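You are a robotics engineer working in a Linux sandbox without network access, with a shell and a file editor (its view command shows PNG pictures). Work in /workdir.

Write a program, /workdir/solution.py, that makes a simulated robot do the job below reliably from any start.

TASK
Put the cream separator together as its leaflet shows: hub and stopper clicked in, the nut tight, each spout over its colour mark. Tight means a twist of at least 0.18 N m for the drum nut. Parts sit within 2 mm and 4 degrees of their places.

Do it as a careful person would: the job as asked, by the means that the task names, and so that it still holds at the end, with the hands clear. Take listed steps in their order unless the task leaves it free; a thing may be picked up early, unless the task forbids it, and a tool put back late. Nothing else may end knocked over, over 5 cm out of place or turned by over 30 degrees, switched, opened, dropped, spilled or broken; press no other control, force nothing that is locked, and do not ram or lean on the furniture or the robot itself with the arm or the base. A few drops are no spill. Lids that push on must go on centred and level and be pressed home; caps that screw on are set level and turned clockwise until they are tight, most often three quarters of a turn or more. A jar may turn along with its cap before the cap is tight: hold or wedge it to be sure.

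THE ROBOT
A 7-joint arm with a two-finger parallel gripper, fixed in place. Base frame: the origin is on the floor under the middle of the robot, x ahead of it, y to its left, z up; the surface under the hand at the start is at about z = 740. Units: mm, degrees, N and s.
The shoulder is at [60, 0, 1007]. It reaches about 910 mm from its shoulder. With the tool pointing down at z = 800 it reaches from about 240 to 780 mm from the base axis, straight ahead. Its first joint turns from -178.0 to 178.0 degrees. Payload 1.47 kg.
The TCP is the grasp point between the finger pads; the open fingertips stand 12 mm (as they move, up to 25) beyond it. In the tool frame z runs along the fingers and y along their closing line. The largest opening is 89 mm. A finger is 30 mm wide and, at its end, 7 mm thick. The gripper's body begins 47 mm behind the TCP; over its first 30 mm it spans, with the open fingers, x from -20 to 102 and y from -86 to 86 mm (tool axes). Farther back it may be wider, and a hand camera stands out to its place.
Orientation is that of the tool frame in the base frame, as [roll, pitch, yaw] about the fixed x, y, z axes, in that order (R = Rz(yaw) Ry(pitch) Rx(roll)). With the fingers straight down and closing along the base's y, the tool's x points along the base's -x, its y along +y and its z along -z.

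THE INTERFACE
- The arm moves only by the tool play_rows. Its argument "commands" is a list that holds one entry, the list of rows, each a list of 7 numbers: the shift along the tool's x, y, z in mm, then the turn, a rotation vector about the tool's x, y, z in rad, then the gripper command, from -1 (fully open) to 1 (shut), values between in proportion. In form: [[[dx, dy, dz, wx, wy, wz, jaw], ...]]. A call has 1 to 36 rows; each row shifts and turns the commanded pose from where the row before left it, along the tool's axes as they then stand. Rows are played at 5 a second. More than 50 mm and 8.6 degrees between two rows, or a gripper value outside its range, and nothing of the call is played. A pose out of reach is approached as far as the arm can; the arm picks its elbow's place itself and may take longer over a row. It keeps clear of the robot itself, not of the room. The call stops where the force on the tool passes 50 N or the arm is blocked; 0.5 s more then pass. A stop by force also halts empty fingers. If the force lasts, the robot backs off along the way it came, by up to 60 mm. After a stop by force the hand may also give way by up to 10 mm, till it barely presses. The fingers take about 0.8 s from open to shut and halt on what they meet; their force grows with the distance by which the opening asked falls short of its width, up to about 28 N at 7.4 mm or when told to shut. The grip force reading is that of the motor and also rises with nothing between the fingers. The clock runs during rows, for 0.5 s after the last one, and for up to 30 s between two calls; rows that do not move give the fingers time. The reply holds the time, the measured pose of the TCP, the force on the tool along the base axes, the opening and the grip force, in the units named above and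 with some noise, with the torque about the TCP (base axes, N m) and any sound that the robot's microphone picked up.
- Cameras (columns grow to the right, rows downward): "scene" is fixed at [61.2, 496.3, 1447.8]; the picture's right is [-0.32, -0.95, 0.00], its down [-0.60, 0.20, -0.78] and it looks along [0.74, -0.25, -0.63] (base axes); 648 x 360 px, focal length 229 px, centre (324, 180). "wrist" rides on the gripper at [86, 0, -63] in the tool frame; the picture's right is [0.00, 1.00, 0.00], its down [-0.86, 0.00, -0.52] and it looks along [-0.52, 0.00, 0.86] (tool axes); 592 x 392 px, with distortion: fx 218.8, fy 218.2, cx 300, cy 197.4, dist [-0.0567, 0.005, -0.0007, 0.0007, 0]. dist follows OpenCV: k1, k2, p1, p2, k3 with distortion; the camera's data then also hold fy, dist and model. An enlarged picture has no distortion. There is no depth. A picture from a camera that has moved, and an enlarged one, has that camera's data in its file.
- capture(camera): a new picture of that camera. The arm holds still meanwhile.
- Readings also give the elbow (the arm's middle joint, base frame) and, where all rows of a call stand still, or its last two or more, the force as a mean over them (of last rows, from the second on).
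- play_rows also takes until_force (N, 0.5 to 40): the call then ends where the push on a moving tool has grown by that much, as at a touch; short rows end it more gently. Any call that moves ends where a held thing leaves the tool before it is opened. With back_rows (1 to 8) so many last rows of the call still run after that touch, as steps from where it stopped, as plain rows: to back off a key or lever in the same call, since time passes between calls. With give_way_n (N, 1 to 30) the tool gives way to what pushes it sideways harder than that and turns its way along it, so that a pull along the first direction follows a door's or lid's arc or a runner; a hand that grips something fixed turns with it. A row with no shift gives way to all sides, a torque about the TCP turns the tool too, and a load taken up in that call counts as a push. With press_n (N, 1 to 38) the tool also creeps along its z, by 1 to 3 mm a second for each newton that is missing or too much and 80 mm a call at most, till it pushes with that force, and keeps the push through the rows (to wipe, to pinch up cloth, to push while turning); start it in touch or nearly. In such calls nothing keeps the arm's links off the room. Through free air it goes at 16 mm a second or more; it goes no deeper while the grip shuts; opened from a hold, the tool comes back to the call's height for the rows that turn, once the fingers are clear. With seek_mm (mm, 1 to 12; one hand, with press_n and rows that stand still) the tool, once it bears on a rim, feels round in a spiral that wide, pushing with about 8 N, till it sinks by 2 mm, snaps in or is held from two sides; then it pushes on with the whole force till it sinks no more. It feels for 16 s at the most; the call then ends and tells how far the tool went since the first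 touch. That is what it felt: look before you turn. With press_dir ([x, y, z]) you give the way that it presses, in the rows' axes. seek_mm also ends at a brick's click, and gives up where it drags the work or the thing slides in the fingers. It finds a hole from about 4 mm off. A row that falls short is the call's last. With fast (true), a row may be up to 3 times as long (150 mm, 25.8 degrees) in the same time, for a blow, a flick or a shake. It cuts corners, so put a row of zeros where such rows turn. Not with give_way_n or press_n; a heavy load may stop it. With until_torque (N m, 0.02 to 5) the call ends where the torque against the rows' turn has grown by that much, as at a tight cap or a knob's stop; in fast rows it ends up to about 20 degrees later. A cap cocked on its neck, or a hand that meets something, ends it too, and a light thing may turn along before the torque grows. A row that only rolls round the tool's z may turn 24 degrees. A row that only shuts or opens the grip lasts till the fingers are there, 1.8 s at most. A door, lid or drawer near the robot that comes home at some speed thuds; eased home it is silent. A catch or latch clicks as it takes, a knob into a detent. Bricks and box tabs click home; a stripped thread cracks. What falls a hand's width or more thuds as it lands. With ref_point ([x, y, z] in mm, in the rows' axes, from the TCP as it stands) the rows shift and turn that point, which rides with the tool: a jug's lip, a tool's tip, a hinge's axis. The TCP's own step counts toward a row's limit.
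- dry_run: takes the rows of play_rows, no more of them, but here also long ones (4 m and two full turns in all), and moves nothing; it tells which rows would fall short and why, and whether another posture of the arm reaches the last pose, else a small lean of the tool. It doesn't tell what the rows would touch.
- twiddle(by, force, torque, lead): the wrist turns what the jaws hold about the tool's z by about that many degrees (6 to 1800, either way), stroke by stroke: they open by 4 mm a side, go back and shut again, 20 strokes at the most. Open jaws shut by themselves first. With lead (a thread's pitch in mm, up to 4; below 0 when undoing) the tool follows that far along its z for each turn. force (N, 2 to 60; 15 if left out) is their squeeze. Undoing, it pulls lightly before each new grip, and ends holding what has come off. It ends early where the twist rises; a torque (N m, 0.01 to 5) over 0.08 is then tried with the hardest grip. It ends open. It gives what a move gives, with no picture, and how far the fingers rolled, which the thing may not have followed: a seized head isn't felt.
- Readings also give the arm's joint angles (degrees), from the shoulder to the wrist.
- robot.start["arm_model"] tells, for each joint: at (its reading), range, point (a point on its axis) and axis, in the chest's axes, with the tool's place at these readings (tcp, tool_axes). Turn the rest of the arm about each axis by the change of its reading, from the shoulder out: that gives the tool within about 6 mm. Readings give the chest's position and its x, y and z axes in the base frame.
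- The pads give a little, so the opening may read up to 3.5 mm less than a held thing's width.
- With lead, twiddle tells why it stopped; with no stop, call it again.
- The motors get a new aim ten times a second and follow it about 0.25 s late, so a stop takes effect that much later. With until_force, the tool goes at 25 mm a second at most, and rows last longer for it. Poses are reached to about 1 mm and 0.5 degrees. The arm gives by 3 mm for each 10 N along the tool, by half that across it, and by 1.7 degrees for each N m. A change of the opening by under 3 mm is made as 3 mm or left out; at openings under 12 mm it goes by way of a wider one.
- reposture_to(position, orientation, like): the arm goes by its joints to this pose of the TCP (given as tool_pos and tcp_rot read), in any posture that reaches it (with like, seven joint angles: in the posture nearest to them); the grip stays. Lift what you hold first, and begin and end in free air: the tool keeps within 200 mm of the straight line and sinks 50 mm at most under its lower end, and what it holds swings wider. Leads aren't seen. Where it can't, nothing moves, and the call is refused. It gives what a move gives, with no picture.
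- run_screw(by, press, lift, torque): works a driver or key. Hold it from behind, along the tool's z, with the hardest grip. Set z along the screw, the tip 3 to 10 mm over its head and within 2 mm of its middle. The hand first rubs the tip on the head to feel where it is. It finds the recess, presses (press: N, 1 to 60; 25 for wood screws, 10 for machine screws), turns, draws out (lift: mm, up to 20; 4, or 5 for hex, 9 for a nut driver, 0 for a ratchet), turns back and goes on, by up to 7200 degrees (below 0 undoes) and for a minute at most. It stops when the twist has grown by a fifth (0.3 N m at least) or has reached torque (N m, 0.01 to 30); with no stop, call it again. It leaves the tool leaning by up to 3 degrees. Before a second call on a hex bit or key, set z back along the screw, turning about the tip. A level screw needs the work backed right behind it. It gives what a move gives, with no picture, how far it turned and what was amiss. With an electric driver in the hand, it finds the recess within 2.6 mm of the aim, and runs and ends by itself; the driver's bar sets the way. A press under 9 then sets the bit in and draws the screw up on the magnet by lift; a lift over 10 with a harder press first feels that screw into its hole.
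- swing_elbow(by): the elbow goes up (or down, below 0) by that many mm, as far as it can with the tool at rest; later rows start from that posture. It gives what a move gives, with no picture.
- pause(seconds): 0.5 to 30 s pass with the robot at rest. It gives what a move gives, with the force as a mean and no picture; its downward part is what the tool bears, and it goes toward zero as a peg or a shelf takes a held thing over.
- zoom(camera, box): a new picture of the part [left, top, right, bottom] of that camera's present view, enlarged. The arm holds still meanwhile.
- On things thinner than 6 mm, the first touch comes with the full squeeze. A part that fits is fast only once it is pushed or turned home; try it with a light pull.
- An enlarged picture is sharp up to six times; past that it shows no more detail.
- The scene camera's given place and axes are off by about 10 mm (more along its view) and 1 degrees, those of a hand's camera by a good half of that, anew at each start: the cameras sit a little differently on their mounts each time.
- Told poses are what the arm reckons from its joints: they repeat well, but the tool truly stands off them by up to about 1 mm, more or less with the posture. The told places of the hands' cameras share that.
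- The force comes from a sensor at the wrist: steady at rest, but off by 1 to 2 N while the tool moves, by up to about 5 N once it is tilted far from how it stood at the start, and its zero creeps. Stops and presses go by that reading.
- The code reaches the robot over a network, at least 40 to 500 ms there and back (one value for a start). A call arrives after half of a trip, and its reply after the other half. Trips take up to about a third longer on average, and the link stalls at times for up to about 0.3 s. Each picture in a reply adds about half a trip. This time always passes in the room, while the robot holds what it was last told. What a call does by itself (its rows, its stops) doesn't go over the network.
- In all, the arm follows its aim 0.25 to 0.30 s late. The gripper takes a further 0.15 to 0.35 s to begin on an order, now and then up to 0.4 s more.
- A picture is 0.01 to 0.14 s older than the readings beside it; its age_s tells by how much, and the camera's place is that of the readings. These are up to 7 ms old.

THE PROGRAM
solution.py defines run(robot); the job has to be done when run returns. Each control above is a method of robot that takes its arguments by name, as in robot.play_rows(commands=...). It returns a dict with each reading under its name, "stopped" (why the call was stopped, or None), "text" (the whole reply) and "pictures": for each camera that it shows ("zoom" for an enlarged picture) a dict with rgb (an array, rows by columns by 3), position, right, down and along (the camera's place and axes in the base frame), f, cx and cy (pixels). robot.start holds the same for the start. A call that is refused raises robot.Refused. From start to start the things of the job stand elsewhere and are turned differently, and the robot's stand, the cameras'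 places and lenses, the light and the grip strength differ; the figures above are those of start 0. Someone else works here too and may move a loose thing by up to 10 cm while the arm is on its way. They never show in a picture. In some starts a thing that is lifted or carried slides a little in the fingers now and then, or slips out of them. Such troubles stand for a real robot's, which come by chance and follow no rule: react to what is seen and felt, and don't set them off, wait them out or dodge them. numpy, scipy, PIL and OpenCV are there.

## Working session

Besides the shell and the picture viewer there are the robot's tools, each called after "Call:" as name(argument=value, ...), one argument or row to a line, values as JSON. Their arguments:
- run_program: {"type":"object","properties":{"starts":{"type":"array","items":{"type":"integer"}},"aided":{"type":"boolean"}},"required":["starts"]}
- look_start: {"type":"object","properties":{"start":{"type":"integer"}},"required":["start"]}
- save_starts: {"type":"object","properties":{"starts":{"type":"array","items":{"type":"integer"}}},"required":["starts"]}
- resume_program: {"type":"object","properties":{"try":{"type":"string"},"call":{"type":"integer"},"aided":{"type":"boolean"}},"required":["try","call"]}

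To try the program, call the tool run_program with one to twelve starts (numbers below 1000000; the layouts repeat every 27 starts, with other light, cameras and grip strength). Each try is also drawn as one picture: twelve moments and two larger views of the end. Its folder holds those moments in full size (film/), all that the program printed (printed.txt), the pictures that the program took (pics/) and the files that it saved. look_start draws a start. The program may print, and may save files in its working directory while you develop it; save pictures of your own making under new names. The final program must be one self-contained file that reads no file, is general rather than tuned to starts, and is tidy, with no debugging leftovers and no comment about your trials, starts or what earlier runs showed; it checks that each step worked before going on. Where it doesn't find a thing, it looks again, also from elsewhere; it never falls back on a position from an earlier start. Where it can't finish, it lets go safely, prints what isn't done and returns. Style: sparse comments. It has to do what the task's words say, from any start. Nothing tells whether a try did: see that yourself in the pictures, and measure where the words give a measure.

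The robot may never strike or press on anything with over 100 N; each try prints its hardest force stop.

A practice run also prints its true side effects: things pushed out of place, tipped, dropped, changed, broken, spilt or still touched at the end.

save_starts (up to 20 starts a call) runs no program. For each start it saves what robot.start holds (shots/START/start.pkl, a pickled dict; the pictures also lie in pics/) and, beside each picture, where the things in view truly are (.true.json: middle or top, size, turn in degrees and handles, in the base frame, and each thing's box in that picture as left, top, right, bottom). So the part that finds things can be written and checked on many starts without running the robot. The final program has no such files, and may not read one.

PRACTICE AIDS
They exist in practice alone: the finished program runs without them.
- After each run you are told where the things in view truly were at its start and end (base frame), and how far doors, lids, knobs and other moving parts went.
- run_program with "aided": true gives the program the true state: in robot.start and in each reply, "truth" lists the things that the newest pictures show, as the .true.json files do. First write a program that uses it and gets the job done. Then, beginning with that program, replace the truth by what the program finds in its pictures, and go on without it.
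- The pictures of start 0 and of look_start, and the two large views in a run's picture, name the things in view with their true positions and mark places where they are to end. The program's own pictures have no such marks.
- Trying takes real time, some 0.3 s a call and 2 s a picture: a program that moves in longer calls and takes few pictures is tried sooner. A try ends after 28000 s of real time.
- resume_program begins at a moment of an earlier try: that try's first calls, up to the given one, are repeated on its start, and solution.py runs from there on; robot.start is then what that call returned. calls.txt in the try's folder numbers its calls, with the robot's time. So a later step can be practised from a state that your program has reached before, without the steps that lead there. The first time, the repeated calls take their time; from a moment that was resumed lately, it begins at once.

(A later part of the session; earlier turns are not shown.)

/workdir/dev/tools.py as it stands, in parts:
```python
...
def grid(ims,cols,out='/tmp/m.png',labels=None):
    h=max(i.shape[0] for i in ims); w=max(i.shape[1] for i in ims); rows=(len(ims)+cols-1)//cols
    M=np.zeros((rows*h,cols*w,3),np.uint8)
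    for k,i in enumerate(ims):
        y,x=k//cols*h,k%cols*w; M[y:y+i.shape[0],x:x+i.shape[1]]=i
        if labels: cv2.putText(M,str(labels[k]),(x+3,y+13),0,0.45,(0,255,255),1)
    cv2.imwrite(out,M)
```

View /tmp/m.png

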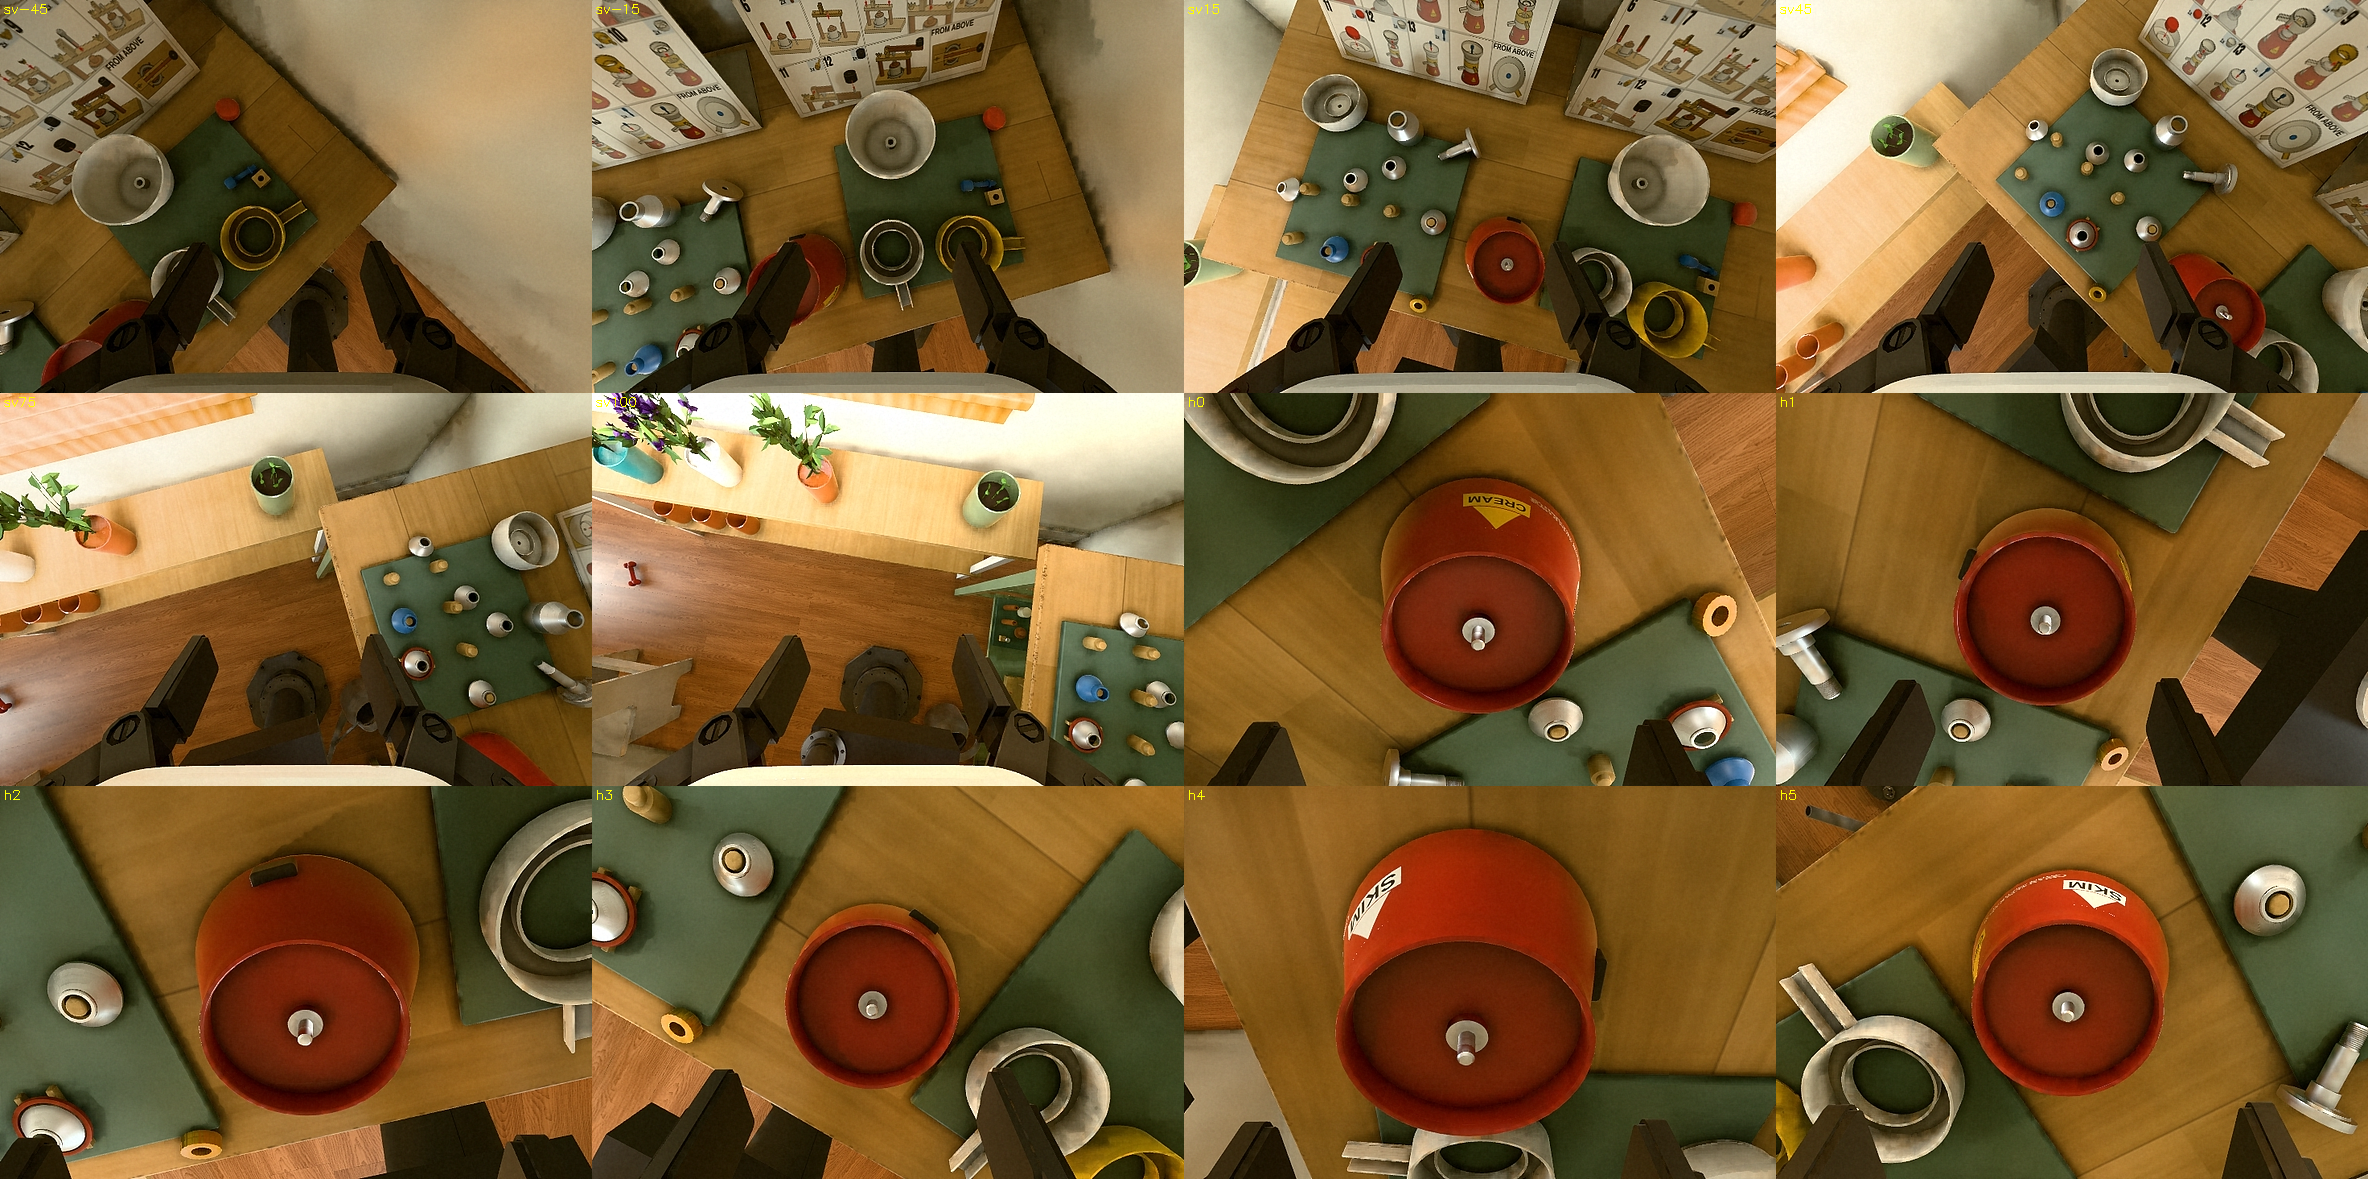

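Call:
run_program(
  starts=[1,2,3,4,5,6,7,8,9,10,12,14],
  aided=true,
)

```text
start 1: the program ran to its end; ended at 32 s after 24 calls; force stops 0; side effects: none; picture: runs/026_start1/film.png
truly, at the start (base frame, mm): separator housing middle [516.0, -34.0, 790.0], turned -91.0 degrees; rubber gasket middle [390.0, 211.0, 760.0], turned -92.0 degrees; cone disc middle [488.0, 429.0, 756.0], turned 9.0 degrees; cone disc middle [432.0, 287.0, 759.0], turned 18.0 degrees; cone disc middle [490.0, 208.0, 767.0], turned -92.0 degrees; cone disc middle [487.0, 122.0, 767.0], turned -92.0 degrees; cone disc middle [333.0, 400.0, 755.0], turned -23.0 degrees; long necked disc middle [333.0, 246.0, 760.0], turned 51.0 degrees; drum hood middle [630.0, 218.0, 777.0], turned 22.0 degrees; skim milk spout middle [397.0, -234.0, 771.0], turned 48.0 degrees; cream spout middle [367.0, -394.0, 771.0], turned -10.0 degrees; float chamber middle [638.0, 397.0, 764.0], turned 108.0 degrees; hollow float middle [482.0, -490.0, 755.0], turned -85.0 degrees; milk bowl middle [602.0, -220.0, 783.0], turned -89.0 degrees; drum hub middle [649.0, 108.0, 765.0], turned 117.0 degrees; drum nut middle [327.0, 134.0, 752.0], turned 107.0 degrees
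truly, at the end (base frame, mm): separator housing middle [516.0, -34.0, 790.0], turned -91.0 degrees; rubber gasket middle [390.0, 211.0, 760.0], turned -92.0 degrees; cone disc middle [488.0, 429.0, 756.0], turned 9.0 degrees; cone disc middle [432.0, 287.0, 759.0], turned 18.0 degrees; cone disc middle [490.0, 208.0, 767.0], turned -92.0 degrees; cone disc middle [487.0, 122.0, 767.0], turned -92.0 degrees; cone disc middle [333.0, 400.0, 755.0], turned -23.0 degrees; long necked disc middle [333.0, 246.0, 760.0], turned 51.0 degrees; drum hood middle [630.0, 218.0, 777.0], turned 22.0 degrees; skim milk spout middle [397.0, -234.0, 771.0], turned 48.0 degrees; cream spout middle [367.0, -394.0, 771.0], turned -10.0 degrees; float chamber middle [638.0, 397.0, 764.0], turned 108.0 degrees; hollow float middle [482.0, -490.0, 755.0], turned -85.0 degrees; milk bowl middle [602.0, -220.0, 783.0], turned -89.0 degrees; drum hub middle [649.0, 108.0, 765.0], turned 117.0 degrees; drum nut middle [327.0, 134.0, 752.0], turned 107.0 degrees

start 2: the program ran to its end; ended at 33 s after 24 calls; force stops 0; side effects: none; picture: runs/026_start2/film.png
truly, at the start (base frame, mm): separator housing middle [490.0, -35.0, 790.0], turned -90.0 degrees; rubber gasket middle [398.0, 212.0, 760.0], turned -94.0 degrees; cone disc middle [612.0, 189.0, 759.0], turned 62.0 degrees; cone disc middle [504.0, 291.0, 767.0], turned -94.0 degrees; cone disc middle [341.0, 296.0, 756.0], turned 105.0 degrees; cone disc middle [523.0, 94.0, 759.0], turned -94.0 degrees; cone disc middle [375.0, 429.0, 755.0], turned 66.0 degrees; long necked disc middle [583.0, 290.0, 762.0], turned -19.0 degrees; drum hood middle [500.0, 214.0, 777.0], turned -15.0 degrees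; skim milk spout middle [396.0, -234.0, 771.0], turned 47.0 degrees; cream spout middle [366.0, -394.0, 771.0], turned -11.0 degrees; float chamber middle [645.0, 399.0, 764.0], turned -89.0 degrees; hollow float middle [506.0, -428.0, 758.0], turned -96.0 degrees; milk bowl middle [542.0, -278.0, 783.0], turned -91.0 degrees; drum hub middle [631.0, 115.0, 764.0], turned 120.0 degrees; drum nut middle [380.0, 88.0, 755.0], turned -38.0 degrees
truly, at the end (base frame, mm): separator housing middle [490.0, -35.0, 790.0], turned -90.0 degrees; rubber gasket middle [398.0, 212.0, 760.0], turned -94.0 degrees; cone disc middle [612.0, 189.0, 759.0], turned 62.0 degrees; cone disc middle [504.0, 291.0, 767.0], turned -94.0 degrees; cone disc middle [341.0, 296.0, 756.0], turned 105.0 degrees; cone disc middle [523.0, 94.0, 759.0], turned -94.0 degrees; cone disc middle [375.0, 429.0, 755.0], turned 66.0 degrees; long necked disc middle [583.0, 290.0, 762.0], turned -19.0 degrees; drum hood middle [500.0, 214.0, 777.0], turned -15.0 degrees; skim milk spout middle [396.0, -234.0, 771.0], turned 47.0 degrees; cream spout middle [366.0, -394.0, 771.0], turned -11.0 degrees; float chamber middle [645.0, 399.0, 764.0], turned -89.0 degrees; hollow float middle [506.0, -428.0, 758.0], turned -96.0 degrees; milk bowl middle [542.0, -278.0, 783.0], turned -91.0 degrees; drum hub middle [631.0, 115.0, 764.0], turned 120.0 degrees; drum nut middle [380.0, 88.0, 755.0], turned -38.0 degrees

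start 3: the program ran to its end; ended at 40 s after 24 calls; force stops 0; side effects: none; picture: runs/026_start3/film.png
truly, at the start (base frame, mm): separator housing middle [421.0, 381.0, 790.0], turned 50.0 degrees; rubber gasket middle [153.0, 451.0, 760.0], turned -46.0 degrees; cone disc middle [143.0, 652.0, 759.0], turned -82.0 degrees; cone disc middle [2.0, 546.0, 759.0], turned -64.0 degrees; cone disc middle [194.0, 540.0, 759.0], turned 116.0 degrees; cone disc middle [285.0, 458.0, 767.0], turned -46.0 degrees; cone disc middle [26.0, 627.0, 757.0], turned 42.0 degrees; long necked disc middle [250.0, 596.0, 762.0], turned 121.0 degrees; drum hood middle [341.0, 640.0, 777.0], turned -142.0 degrees; skim milk spout middle [493.0, 155.0, 771.0], turned 94.0 degrees; cream spout middle [589.0, 23.0, 771.0], turned 36.0 degrees; float chamber middle [277.0, 727.0, 765.0], turned -137.0 degrees; hollow float middle [822.0, 174.0, 756.0], turned -10.0 degrees; milk bowl middle [665.0, 291.0, 783.0], turned 49.0 degrees; drum hub middle [396.0, 576.0, 764.0], turned 73.0 degrees; drum nut middle [235.0, 323.0, 746.0], turned -16.0 degrees
truly, at the end (base frame, mm): separator housing middle [421.0, 381.0, 790.0], turned 50.0 degrees; rubber gasket middle [153.0, 451.0, 760.0], turned -46.0 degrees; cone disc middle [143.0, 652.0, 759.0], turned -82.0 degrees; cone disc middle [2.0, 546.0, 759.0], turned -64.0 degrees; cone disc middle [194.0, 540.0, 759.0], turned 116.0 degrees; cone disc middle [285.0, 458.0, 767.0], turned -46.0 degrees; cone disc middle [26.0, 627.0, 757.0], turned 42.0 degrees; long necked disc middle [250.0, 596.0, 762.0], turned 121.0 degrees; drum hood middle [341.0, 640.0, 777.0], turned -142.0 degrees; skim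 milk spout middle [493.0, 155.0, 771.0], turned 94.0 degrees; cream spout middle [589.0, 23.0, 771.0], turned 36.0 degrees; float chamber middle [277.0, 727.0, 765.0], turned -137.0 degrees; hollow float middle [822.0, 174.0, 756.0], turned -10.0 degrees; milk bowl middle [665.0, 291.0, 783.0], turned 49.0 degrees; drum hub middle [396.0, 576.0, 764.0], turned 73.0 degrees; drum nut middle [235.0, 323.0, 746.0], turned -16.0 degrees

start 4: the program ran to its end; ended at 29 s after 24 calls; force stops 0; side effects: none; picture: runs/026_start4/film.png
truly, at the start (base frame, mm): separator housing middle [540.0, 23.0, 790.0], turned -87.0 degrees; rubber gasket middle [435.0, 253.0, 760.0], turned -91.0 degrees; cone disc middle [530.0, 472.0, 756.0], turned 69.0 degrees; cone disc middle [524.0, 380.0, 759.0], turned -173.0 degrees; cone disc middle [535.0, 251.0, 767.0], turned -91.0 degrees; cone disc middle [534.0, 165.0, 767.0], turned -91.0 degrees; cone disc middle [380.0, 448.0, 755.0], turned -25.0 degrees; long necked disc middle [454.0, 304.0, 762.0], turned 29.0 degrees; drum hood middle [658.0, 259.0, 777.0], turned 170.0 degrees; skim milk spout middle [527.0, -178.0, 771.0], turned 37.0 degrees; cream spout middle [467.0, -330.0, 771.0], turned -21.0 degrees; float chamber middle [683.0, 401.0, 766.0], turned 25.0 degrees; hollow float middle [715.0, -418.0, 758.0], turned -34.0 degrees; milk bowl middle [716.0, -263.0, 783.0], turned -10.0 degrees; drum hub middle [762.0, 136.0, 759.0], turned -6.0 degrees; drum nut middle [379.0, 149.0, 754.0], turned -37.0 degrees
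truly, at the end (base frame, mm): separator housing middle [540.0, 23.0, 790.0], turned -87.0 degrees; rubber gasket middle [435.0, 253.0, 760.0], turned -91.0 degrees; cone disc middle [530.0, 472.0, 756.0], turned 69.0 degrees; cone disc middle [524.0, 380.0, 759.0], turned -173.0 degrees; cone disc middle [535.0, 251.0, 767.0], turned -91.0 degrees; cone disc middle [534.0, 165.0, 767.0], turned -91.0 degrees; cone disc middle [380.0, 448.0, 755.0], turned -25.0 degrees; long necked disc middle [454.0, 304.0, 762.0], turned 29.0 degrees; drum hood middle [658.0, 259.0, 777.0], turned 170.0 degrees; skim milk spout middle [527.0, -178.0, 771.0], turned 37.0 degrees; cream spout middle [467.0, -330.0, 771.0], turned -21.0 degrees; float chamber middle [683.0, 401.0, 766.0], turned 25.0 degrees; milk bowl middle [716.0, -263.0, 783.0], turned -10.0 degrees; drum hub middle [762.0, 136.0, 759.0], turned -6.0 degrees; drum nut middle [379.0, 149.0, 754.0], turned -37.0 degrees; milk stopper middle [607.0, -419.0, 760.0], turned 157.0 degrees

start 5: the program ran to its end; ended at 25 s after 24 calls; force stops 0; side effects: none; picture: runs/026_start5/film.png
truly, at the start (base frame, mm): separator housing middle [295.0, 392.0, 790.0], turned -41.0 degrees; rubber gasket middle [73.0, 493.0, 760.0], turned -42.0 degrees; cone disc middle [10.0, 682.0, 767.0], turned -41.0 degrees; cone disc middle [32.0, 595.0, 759.0], turned -158.0 degrees; cone disc middle [125.0, 519.0, 763.0], turned 141.0 degrees; cone disc middle [203.0, 511.0, 767.0], turned -41.0 degrees; cone disc middle [235.0, 596.0, 759.0], turned -107.0 degrees; long necked disc middle [24.0, 461.0, 760.0], turned -167.0 degrees; drum hood middle [200.0, 728.0, 777.0], turned 59.0 degrees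; skim milk spout middle [399.0, 190.0, 771.0], turned 90.0 degrees; cream spout middle [528.0, 1.0, 771.0], turned 30.0 degrees; float chamber middle [93.0, 807.0, 763.0], turned -12.0 degrees; hollow float middle [599.0, 193.0, 758.0], turned 167.0 degrees; milk bowl middle [581.0, 356.0, 781.0], turned 45.0 degrees; drum hub middle [314.0, 629.0, 765.0], turned -128.0 degrees; drum nut middle [107.0, 437.0, 756.0], turned -121.0 degrees
truly, at the end (base frame, mm): separator housing middle [295.0, 392.0, 790.0], turned -41.0 degrees; rubber gasket middle [73.0, 493.0, 760.0], turned -42.0 degrees; cone disc middle [10.0, 682.0, 767.0], turned -41.0 degrees; cone disc middle [32.0, 595.0, 759.0], turned -158.0 degrees; cone disc middle [125.0, 519.0, 763.0], turned 141.0 degrees; cone disc middle [203.0, 511.0, 767.0], turned -41.0 degrees; cone disc middle [235.0, 596.0, 759.0], turned -107.0 degrees; long necked disc middle [24.0, 461.0, 760.0], turned -167.0 degrees; drum hood middle [200.0, 728.0, 777.0], turned 59.0 degrees; skim milk spout middle [399.0, 190.0, 771.0], turned 90.0 degrees; cream spout middle [528.0, 1.0, 771.0], turned 30.0 degrees; float chamber middle [93.0, 807.0, 763.0], turned -12.0 degrees; hollow float middle [599.0, 193.0, 758.0], turned 167.0 degrees; milk bowl middle [581.0, 356.0, 781.0], turned 45.0 degrees; drum hub middle [314.0, 629.0, 765.0], turned -128.0 degrees; drum nut middle [107.0, 437.0, 756.0], turned -121.0 degrees

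start 6: the program ran to its end; ended at 34 s after 24 calls; force stops 0; side effects: none; picture: runs/026_start6/film.png
truly, at the start (base frame, mm): separator housing middle [590.0, 65.0, 790.0], turned -90.0 degrees; rubber gasket middle [487.0, 313.0, 760.0], turned -86.0 degrees; cone disc middle [608.0, 548.0, 755.0], turned -24.0 degrees; cone disc middle [581.0, 406.0, 767.0], turned -86.0 degrees; cone disc middle [637.0, 338.0, 759.0], turned -180.0 degrees; cone disc middle [560.0, 214.0, 759.0], turned -89.0 degrees; cone disc middle [436.0, 479.0, 759.0], turned -81.0 degrees; long necked disc middle [481.0, 399.0, 770.0], turned -86.0 degrees; drum hood middle [780.0, 335.0, 773.0], turned 160.0 degrees; skim milk spout middle [538.0, -135.0, 771.0], turned 53.0 degrees; cream spout middle [523.0, -297.0, 771.0], turned -5.0 degrees; float chamber middle [757.0, 489.0, 764.0], turned 45.0 degrees; hollow float middle [681.0, -320.0, 758.0], turned -172.0 degrees; milk bowl middle [747.0, -166.0, 783.0], turned 87.0 degrees; drum hub middle [699.0, 250.0, 770.0], turned 33.0 degrees; drum nut middle [467.0, 198.0, 756.0], turned 42.0 degrees
truly, at the end (base frame, mm): separator housing middle [590.0, 65.0, 790.0], turned -90.0 degrees; rubber gasket middle [487.0, 313.0, 760.0], turned -86.0 degrees; cone disc middle [608.0, 548.0, 755.0], turned -24.0 degrees; cone disc middle [581.0, 406.0, 767.0], turned -86.0 degrees; cone disc middle [637.0, 338.0, 759.0], turned -180.0 degrees; cone disc middle [560.0, 214.0, 759.0], turned -89.0 degrees; cone disc middle [436.0, 479.0, 759.0], turned -81.0 degrees; long necked disc middle [481.0, 399.0, 770.0], turned -86.0 degrees; drum hood middle [780.0, 335.0, 773.0], turned 160.0 degrees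; skim milk spout middle [538.0, -135.0, 771.0], turned 53.0 degrees; cream spout middle [523.0, -297.0, 771.0], turned -5.0 degrees; float chamber middle [757.0, 489.0, 764.0], turned 45.0 degrees; hollow float middle [681.0, -320.0, 758.0], turned -172.0 degrees; milk bowl middle [747.0, -166.0, 783.0], turned 87.0 degrees; drum hub middle [699.0, 250.0, 770.0], turned 33.0 degrees; drum nut middle [467.0, 198.0, 756.0], turned 42.0 degrees

start 7: the program ran to its end; ended at 31 s after 24 calls; force stops 0; side effects: none; picture: runs/026_start7/film.png
truly, at the start (base frame, mm): separator housing middle [314.0, 419.0, 790.0], turned -44.0 degrees; rubber gasket middle [93.0, 532.0, 760.0], turned -48.0 degrees; cone disc middle [-38.0, 692.0, 759.0], turned 78.0 degrees; cone disc middle [108.0, 662.0, 767.0], turned -48.0 degrees; cone disc middle [166.0, 599.0, 767.0], turned -48.0 degrees; cone disc middle [224.0, 535.0, 767.0], turned -48.0 degrees; cone disc middle [58.0, 487.0, 758.0], turned -5.0 degrees; long necked disc middle [35.0, 595.0, 770.0], turned -48.0 degrees; drum hood middle [239.0, 682.0, 777.0], turned -48.0 degrees; skim milk spout middle [392.0, 235.0, 771.0], turned -44.0 degrees; cream spout middle [539.0, 80.0, 771.0], turned -134.0 degrees; float chamber middle [190.0, 792.0, 766.0], turned 123.0 degrees; hollow float middle [716.0, 281.0, 756.0], turned -124.0 degrees; milk bowl middle [603.0, 399.0, 782.0], turned -54.0 degrees; drum hub middle [308.0, 645.0, 770.0], turned 168.0 degrees; drum nut middle [138.0, 394.0, 751.0], turned 55.0 degrees
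truly, at the end (base frame, mm): separator housing middle [314.0, 419.0, 790.0], turned -44.0 degrees; rubber gasket middle [93.0, 532.0, 760.0], turned -48.0 degrees; cone disc middle [-38.0, 692.0, 759.0], turned 78.0 degrees; cone disc middle [108.0, 662.0, 767.0], turned -48.0 degrees; cone disc middle [166.0, 599.0, 767.0], turned -48.0 degrees; cone disc middle [224.0, 535.0, 767.0], turned -48.0 degrees; cone disc middle [58.0, 487.0, 758.0], turned -5.0 degrees; long necked disc middle [35.0, 595.0, 770.0], turned -48.0 degrees; drum hood middle [239.0, 682.0, 777.0], turned -48.0 degrees; skim milk spout middle [392.0, 235.0, 771.0], turned -44.0 degrees; cream spout middle [539.0, 80.0, 771.0], turned -134.0 degrees; float chamber middle [190.0, 792.0, 766.0], turned 123.0 degrees; hollow float middle [716.0, 281.0, 756.0], turned -124.0 degrees; milk bowl middle [603.0, 399.0, 782.0], turned -54.0 degrees; drum hub middle [308.0, 645.0, 770.0], turned 168.0 degrees; drum nut middle [138.0, 394.0, 751.0], turned 55.0 degrees

start 8: the program ran to its end; ended at 25 s after 24 calls; force stops 0; side effects: none; picture: runs/026_start8/film.png
truly, at the start (base frame, mm): separator housing middle [442.0, 322.0, 790.0], turned -45.0 degrees; rubber gasket middle [208.0, 419.0, 760.0], turned -40.0 degrees; cone disc middle [187.0, 365.0, 758.0], turned -169.0 degrees; cone disc middle [31.0, 512.0, 756.0], turned -33.0 degrees; cone disc middle [237.0, 569.0, 759.0], turned -54.0 degrees; cone disc middle [338.0, 441.0, 767.0], turned -40.0 degrees; cone disc middle [92.0, 587.0, 759.0], turned 2.0 degrees; long necked disc middle [105.0, 454.0, 762.0], turned 115.0 degrees; drum hood middle [365.0, 652.0, 775.0], turned -168.0 degrees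; skim milk spout middle [543.0, 151.0, 771.0], turned 92.0 degrees; cream spout middle [633.0, 15.0, 771.0], turned 34.0 degrees; float chamber middle [250.0, 753.0, 762.0], turned -153.0 degrees; hollow float middle [802.0, 41.0, 754.0], turned -169.0 degrees; milk bowl middle [714.0, 280.0, 783.0], turned -140.0 degrees; drum hub middle [477.0, 560.0, 764.0], turned 18.0 degrees; drum nut middle [300.0, 340.0, 756.0], turned 31.0 degrees
truly, at the end (base frame, mm): separator housing middle [442.0, 322.0, 790.0], turned -45.0 degrees; rubber gasket middle [208.0, 419.0, 760.0], turned -40.0 degrees; cone disc middle [187.0, 365.0, 758.0], turned -169.0 degrees; cone disc middle [31.0, 512.0, 756.0], turned -33.0 degrees; cone disc middle [237.0, 569.0, 759.0], turned -54.0 degrees; cone disc middle [338.0, 441.0, 767.0], turned -40.0 degrees; cone disc middle [92.0, 587.0, 759.0], turned 2.0 degrees; long necked disc middle [105.0, 454.0, 762.0], turned 115.0 degrees; drum hood middle [365.0, 652.0, 775.0], turned -168.0 degrees; skim milk spout middle [543.0, 151.0, 771.0], turned 92.0 degrees; cream spout middle [633.0, 15.0, 771.0], turned 34.0 degrees; float chamber middle [250.0, 753.0, 762.0], turned -153.0 degrees; hollow float middle [802.0, 41.0, 754.0], turned -169.0 degrees; milk bowl middle [714.0, 280.0, 783.0], turned -140.0 degrees; drum hub middle [477.0, 560.0, 764.0], turned 18.0 degrees; drum nut middle [300.0, 340.0, 756.0], turned 31.0 degrees

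start 9: the program ran to its end; ended at 26 s after 24 calls; force stops 0; side effects: none; picture: runs/026_start9/film.png
truly, at the start (base frame, mm): separator housing middle [371.0, 393.0, 790.0], turned -45.0 degrees; rubber gasket middle [134.0, 483.0, 760.0], turned -45.0 degrees; cone disc middle [189.0, 691.0, 759.0], turned 47.0 degrees; cone disc middle [143.0, 614.0, 767.0], turned -45.0 degrees; cone disc middle [203.0, 553.0, 767.0], turned -45.0 degrees; cone disc middle [265.0, 455.0, 759.0], turned -125.0 degrees; cone disc middle [20.0, 646.0, 759.0], turned -132.0 degrees; long necked disc middle [86.0, 449.0, 760.0], turned -149.0 degrees; drum hood middle [302.0, 693.0, 777.0], turned 118.0 degrees; skim milk spout middle [464.0, 177.0, 771.0], turned 97.0 degrees; cream spout middle [568.0, 51.0, 771.0], turned 39.0 degrees; float chamber middle [163.0, 825.0, 762.0], turned 36.0 degrees; hollow float middle [792.0, 169.0, 756.0], turned 24.0 degrees; milk bowl middle [591.0, 261.0, 783.0], turned -41.0 degrees; drum hub middle [384.0, 641.0, 764.0], turned 64.0 degrees; drum nut middle [181.0, 397.0, 756.0], turned 75.0 degrees
truly, at the end (base frame, mm): separator housing middle [371.0, 393.0, 790.0], turned -45.0 degrees; rubber gasket middle [134.0, 483.0, 760.0], turned -45.0 degrees; cone disc middle [189.0, 691.0, 759.0], turned 47.0 degrees; cone disc middle [143.0, 614.0, 767.0], turned -45.0 degrees; cone disc middle [203.0, 553.0, 767.0], turned -45.0 degrees; cone disc middle [265.0, 455.0, 759.0], turned -125.0 degrees; cone disc middle [20.0, 646.0, 759.0], turned -132.0 degrees; long necked disc middle [86.0, 449.0, 760.0], turned -149.0 degrees; drum hood middle [302.0, 693.0, 777.0], turned 118.0 degrees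; skim milk spout middle [464.0, 177.0, 771.0], turned 97.0 degrees; cream spout middle [568.0, 51.0, 771.0], turned 39.0 degrees; float chamber middle [163.0, 825.0, 762.0], turned 36.0 degrees; hollow float middle [792.0, 169.0, 756.0], turned 24.0 degrees; milk bowl middle [591.0, 261.0, 783.0], turned -41.0 degrees; drum hub middle [384.0, 641.0, 764.0], turned 64.0 degrees; drum nut middle [181.0, 397.0, 756.0], turned 75.0 degrees

start 10: the program ran to its end; ended at 37 s after 24 calls; force stops 0; side effects: none; picture: runs/026_start10/film.png
truly, at the start (base frame, mm): separator housing middle [490.0, 15.0, 790.0], turned -90.0 degrees; rubber gasket middle [425.0, 274.0, 760.0], turned -96.0 degrees; cone disc middle [515.0, 483.0, 757.0], turned -14.0 degrees; cone disc middle [483.0, 264.0, 759.0], turned 27.0 degrees; cone disc middle [580.0, 252.0, 759.0], turned 170.0 degrees; cone disc middle [516.0, 178.0, 767.0], turned -96.0 degrees; cone disc middle [401.0, 478.0, 756.0], turned -75.0 degrees; long necked disc middle [434.0, 360.0, 770.0], turned -96.0 degrees; drum hood middle [669.0, 258.0, 777.0], turned 104.0 degrees; skim milk spout middle [402.0, -219.0, 771.0], turned 54.0 degrees; cream spout middle [391.0, -382.0, 771.0], turned -4.0 degrees; float chamber middle [659.0, 441.0, 766.0], turned 85.0 degrees; hollow float middle [670.0, -381.0, 754.0], turned 86.0 degrees; milk bowl middle [552.0, -245.0, 783.0], turned -84.0 degrees; drum hub middle [626.0, 171.0, 790.0], turned -96.0 degrees; drum nut middle [398.0, 161.0, 756.0], turned -117.0 degrees
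truly, at the end (base frame, mm): separator housing middle [490.0, 15.0, 790.0], turned -90.0 degrees; rubber gasket middle [425.0, 274.0, 760.0], turned -96.0 degrees; cone disc middle [515.0, 483.0, 757.0], turned -14.0 degrees; cone disc middle [483.0, 264.0, 759.0], turned 27.0 degrees; cone disc middle [580.0, 252.0, 759.0], turned 170.0 degrees; cone disc middle [516.0, 178.0, 767.0], turned -96.0 degrees; cone disc middle [401.0, 478.0, 756.0], turned -75.0 degrees; long necked disc middle [434.0, 360.0, 770.0], turned -96.0 degrees; drum hood middle [669.0, 258.0, 777.0], turned 104.0 degrees; skim milk spout middle [402.0, -219.0, 771.0], turned 54.0 degrees; cream spout middle [391.0, -382.0, 771.0], turned -4.0 degrees; float chamber middle [659.0, 441.0, 766.0], turned 85.0 degrees; hollow float middle [670.0, -381.0, 754.0], turned 86.0 degrees; milk bowl middle [552.0, -245.0, 783.0], turned -84.0 degrees; drum hub middle [626.0, 171.0, 790.0], turned -96.0 degrees; drum nut middle [398.0, 161.0, 756.0], turned -117.0 degrees

start 12: the program ran to its end; ended at 27 s after 24 calls; force stops 0; side effects: none; picture: runs/026_start12/film.png
truly, at the start (base frame, mm): separator housing middle [548.0, 118.0, 790.0], turned -91.0 degrees; rubber gasket middle [435.0, 347.0, 760.0], turned -90.0 degrees; cone disc middle [535.0, 519.0, 767.0], turned -90.0 degrees; cone disc middle [497.0, 449.0, 759.0], turned -15.0 degrees; cone disc middle [497.0, 353.0, 759.0], turned 128.0 degrees; cone disc middle [598.0, 274.0, 759.0], turned 149.0 degrees; cone disc middle [418.0, 574.0, 755.0], turned -6.0 degrees; long necked disc middle [396.0, 441.0, 762.0], turned 148.0 degrees; drum hood middle [592.0, 394.0, 777.0], turned 52.0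 degrees; skim milk spout middle [481.0, -97.0, 771.0], turned 44.0 degrees; cream spout middle [442.0, -256.0, 771.0], turned -14.0 degrees; float chamber middle [679.0, 526.0, 765.0], turned 22.0 degrees; hollow float middle [584.0, -338.0, 758.0], turned 161.0 degrees; milk bowl middle [711.0, -134.0, 783.0], turned -78.0 degrees; drum hub middle [681.0, 242.0, 765.0], turned -160.0 degrees; drum nut middle [418.0, 216.0, 752.0], turned -8.0 degrees
truly, at the end (base frame, mm): separator housing middle [548.0, 118.0, 790.0], turned -91.0 degrees; rubber gasket middle [435.0, 347.0, 760.0], turned -90.0 degrees; cone disc middle [535.0, 519.0, 767.0], turned -90.0 degrees; cone disc middle [497.0, 449.0, 759.0], turned -15.0 degrees; cone disc middle [497.0, 353.0, 759.0], turned 128.0 degrees; cone disc middle [598.0, 274.0, 759.0], turned 149.0 degrees; cone disc middle [418.0, 574.0, 755.0], turned -6.0 degrees; long necked disc middle [396.0, 441.0, 762.0], turned 148.0 degrees; drum hood middle [592.0, 394.0, 777.0], turned 52.0 degrees; skim milk spout middle [481.0, -97.0, 771.0], turned 44.0 degrees; cream spout middle [442.0, -256.0, 771.0], turned -14.0 degrees; float chamber middle [679.0, 526.0, 765.0], turned 22.0 degrees; hollow float middle [584.0, -338.0, 758.0], turned 161.0 degrees; milk bowl middle [711.0, -134.0, 783.0], turned -78.0 degrees; drum hub middle [681.0, 242.0, 765.0], turned -160.0 degrees; drum nut middle [418.0, 216.0, 752.0], turned -8.0 degrees

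start 14: the program ran to its end; ended at 32 s after 24 calls; force stops 0; side effects: none; picture: runs/026_start14/film.png
truly, at the start (base frame, mm): separator housing middle [321.0, 353.0, 790.0], turned -38.0 degrees; rubber gasket middle [98.0, 447.0, 760.0], turned -45.0 degrees; cone disc middle [5.0, 643.0, 759.0], turned 85.0 degrees; cone disc middle [201.0, 705.0, 759.0], turned 123.0 degrees; cone disc middle [168.0, 518.0, 767.0], turned -45.0 degrees; cone disc middle [229.0, 457.0, 767.0], turned -45.0 degrees; cone disc middle [45.0, 423.0, 758.0], turned 134.0 degrees; long necked disc middle [142.0, 592.0, 762.0], turned 59.0 degrees; drum hood middle [237.0, 624.0, 777.0], turned 121.0 degrees; skim milk spout middle [427.0, 170.0, 771.0], turned 94.0 degrees; cream spout middle [522.0, 38.0, 771.0], turned 36.0 degrees; float chamber middle [85.0, 754.0, 764.0], turned 120.0 degrees; hollow float middle [730.0, 215.0, 755.0], turned 32.0 degrees; milk bowl middle [559.0, 246.0, 783.0], turned -44.0 degrees; drum hub middle [387.0, 585.0, 760.0], turned 10.0 degrees; drum nut middle [134.0, 343.0, 756.0], turned 144.0 degrees
truly, at the end (base frame, mm): separator housing middle [321.0, 353.0, 790.0], turned -38.0 degrees; rubber gasket middle [98.0, 447.0, 760.0], turned -45.0 degrees; cone disc middle [5.0, 643.0, 759.0], turned 85.0 degrees; cone disc middle [201.0, 705.0, 759.0], turned 123.0 degrees; cone disc middle [168.0, 518.0, 767.0], turned -45.0 degrees; cone disc middle [229.0, 457.0, 767.0], turned -45.0 degrees; cone disc middle [45.0, 423.0, 758.0], turned 134.0 degrees; long necked disc middle [142.0, 592.0, 762.0], turned 59.0 degrees; drum hood middle [237.0, 624.0, 777.0], turned 121.0 degrees; skim milk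 spout middle [427.0, 170.0, 771.0], turned 94.0 degrees; cream spout middle [522.0, 38.0, 771.0], turned 36.0 degrees; float chamber middle [85.0, 754.0, 764.0], turned 120.0 degrees; hollow float middle [730.0, 215.0, 755.0], turned 32.0 degrees; milk bowl middle [559.0, 246.0, 783.0], turned -44.0 degrees; drum hub middle [387.0, 585.0, 760.0], turned 10.0 degrees; drum nut middle [134.0, 343.0, 756.0], turned 144.0 degrees
```

```bash
cd /workdir && python3 - <<'E'
import sys,pickle,cv2,numpy as np
sys.path.insert(0,'/workdir/dev')
from tools import grid
out,tr,st=pickle.load(open('runs/025_start13/data.pkl','rb'))
grid([cv2.resize(p['rgb'][...,::-1],None,fx=1.3,fy=1.3,interpolation=cv2.INTER_CUBIC) for t,p,w in out[:6]],3,labels=[t for t,p,w in out])
for t in tr: print(t['name'],t['centre'],t.get('tilt'),t.get('yaw'))
E
```

```text
separator housing [422.0, 375.0, 790.0] 0 -44.0
rubber gasket [168.0, 438.0, 760.0] 0 -43.0
cone disc [68.0, 647.0, 757.0] 20 -178.0
cone disc [291.0, 571.0, 759.0] 0 -56.0
cone disc [211.0, 540.0, 759.0] 0 77.0
cone disc [299.0, 453.0, 767.0] 0 -43.0
cone disc [13.0, 503.0, 757.0] 20 -114.0
long necked disc [105.0, 497.0, 770.0] 0 -43.0
drum hood [346.0, 655.0, 775.0] 18 -9.0
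skim milk spout [495.0, 156.0, 771.0] 0 98.0
cream spout [600.0, 31.0, 771.0] 0 40.0
float chamber [178.0, 741.0, 764.0] 9 104.0
hollow float [765.0, 139.0, 758.0] 0 -148.0
milk bowl [621.0, 241.0, 783.0] 0 -40.0
drum hub [371.0, 537.0, 790.0] 0 -43.0
drum nut [226.0, 337.0, 756.0] 0 -155.0
milk stopper [774.0, 227.0, 755.0] 98 9.0
```

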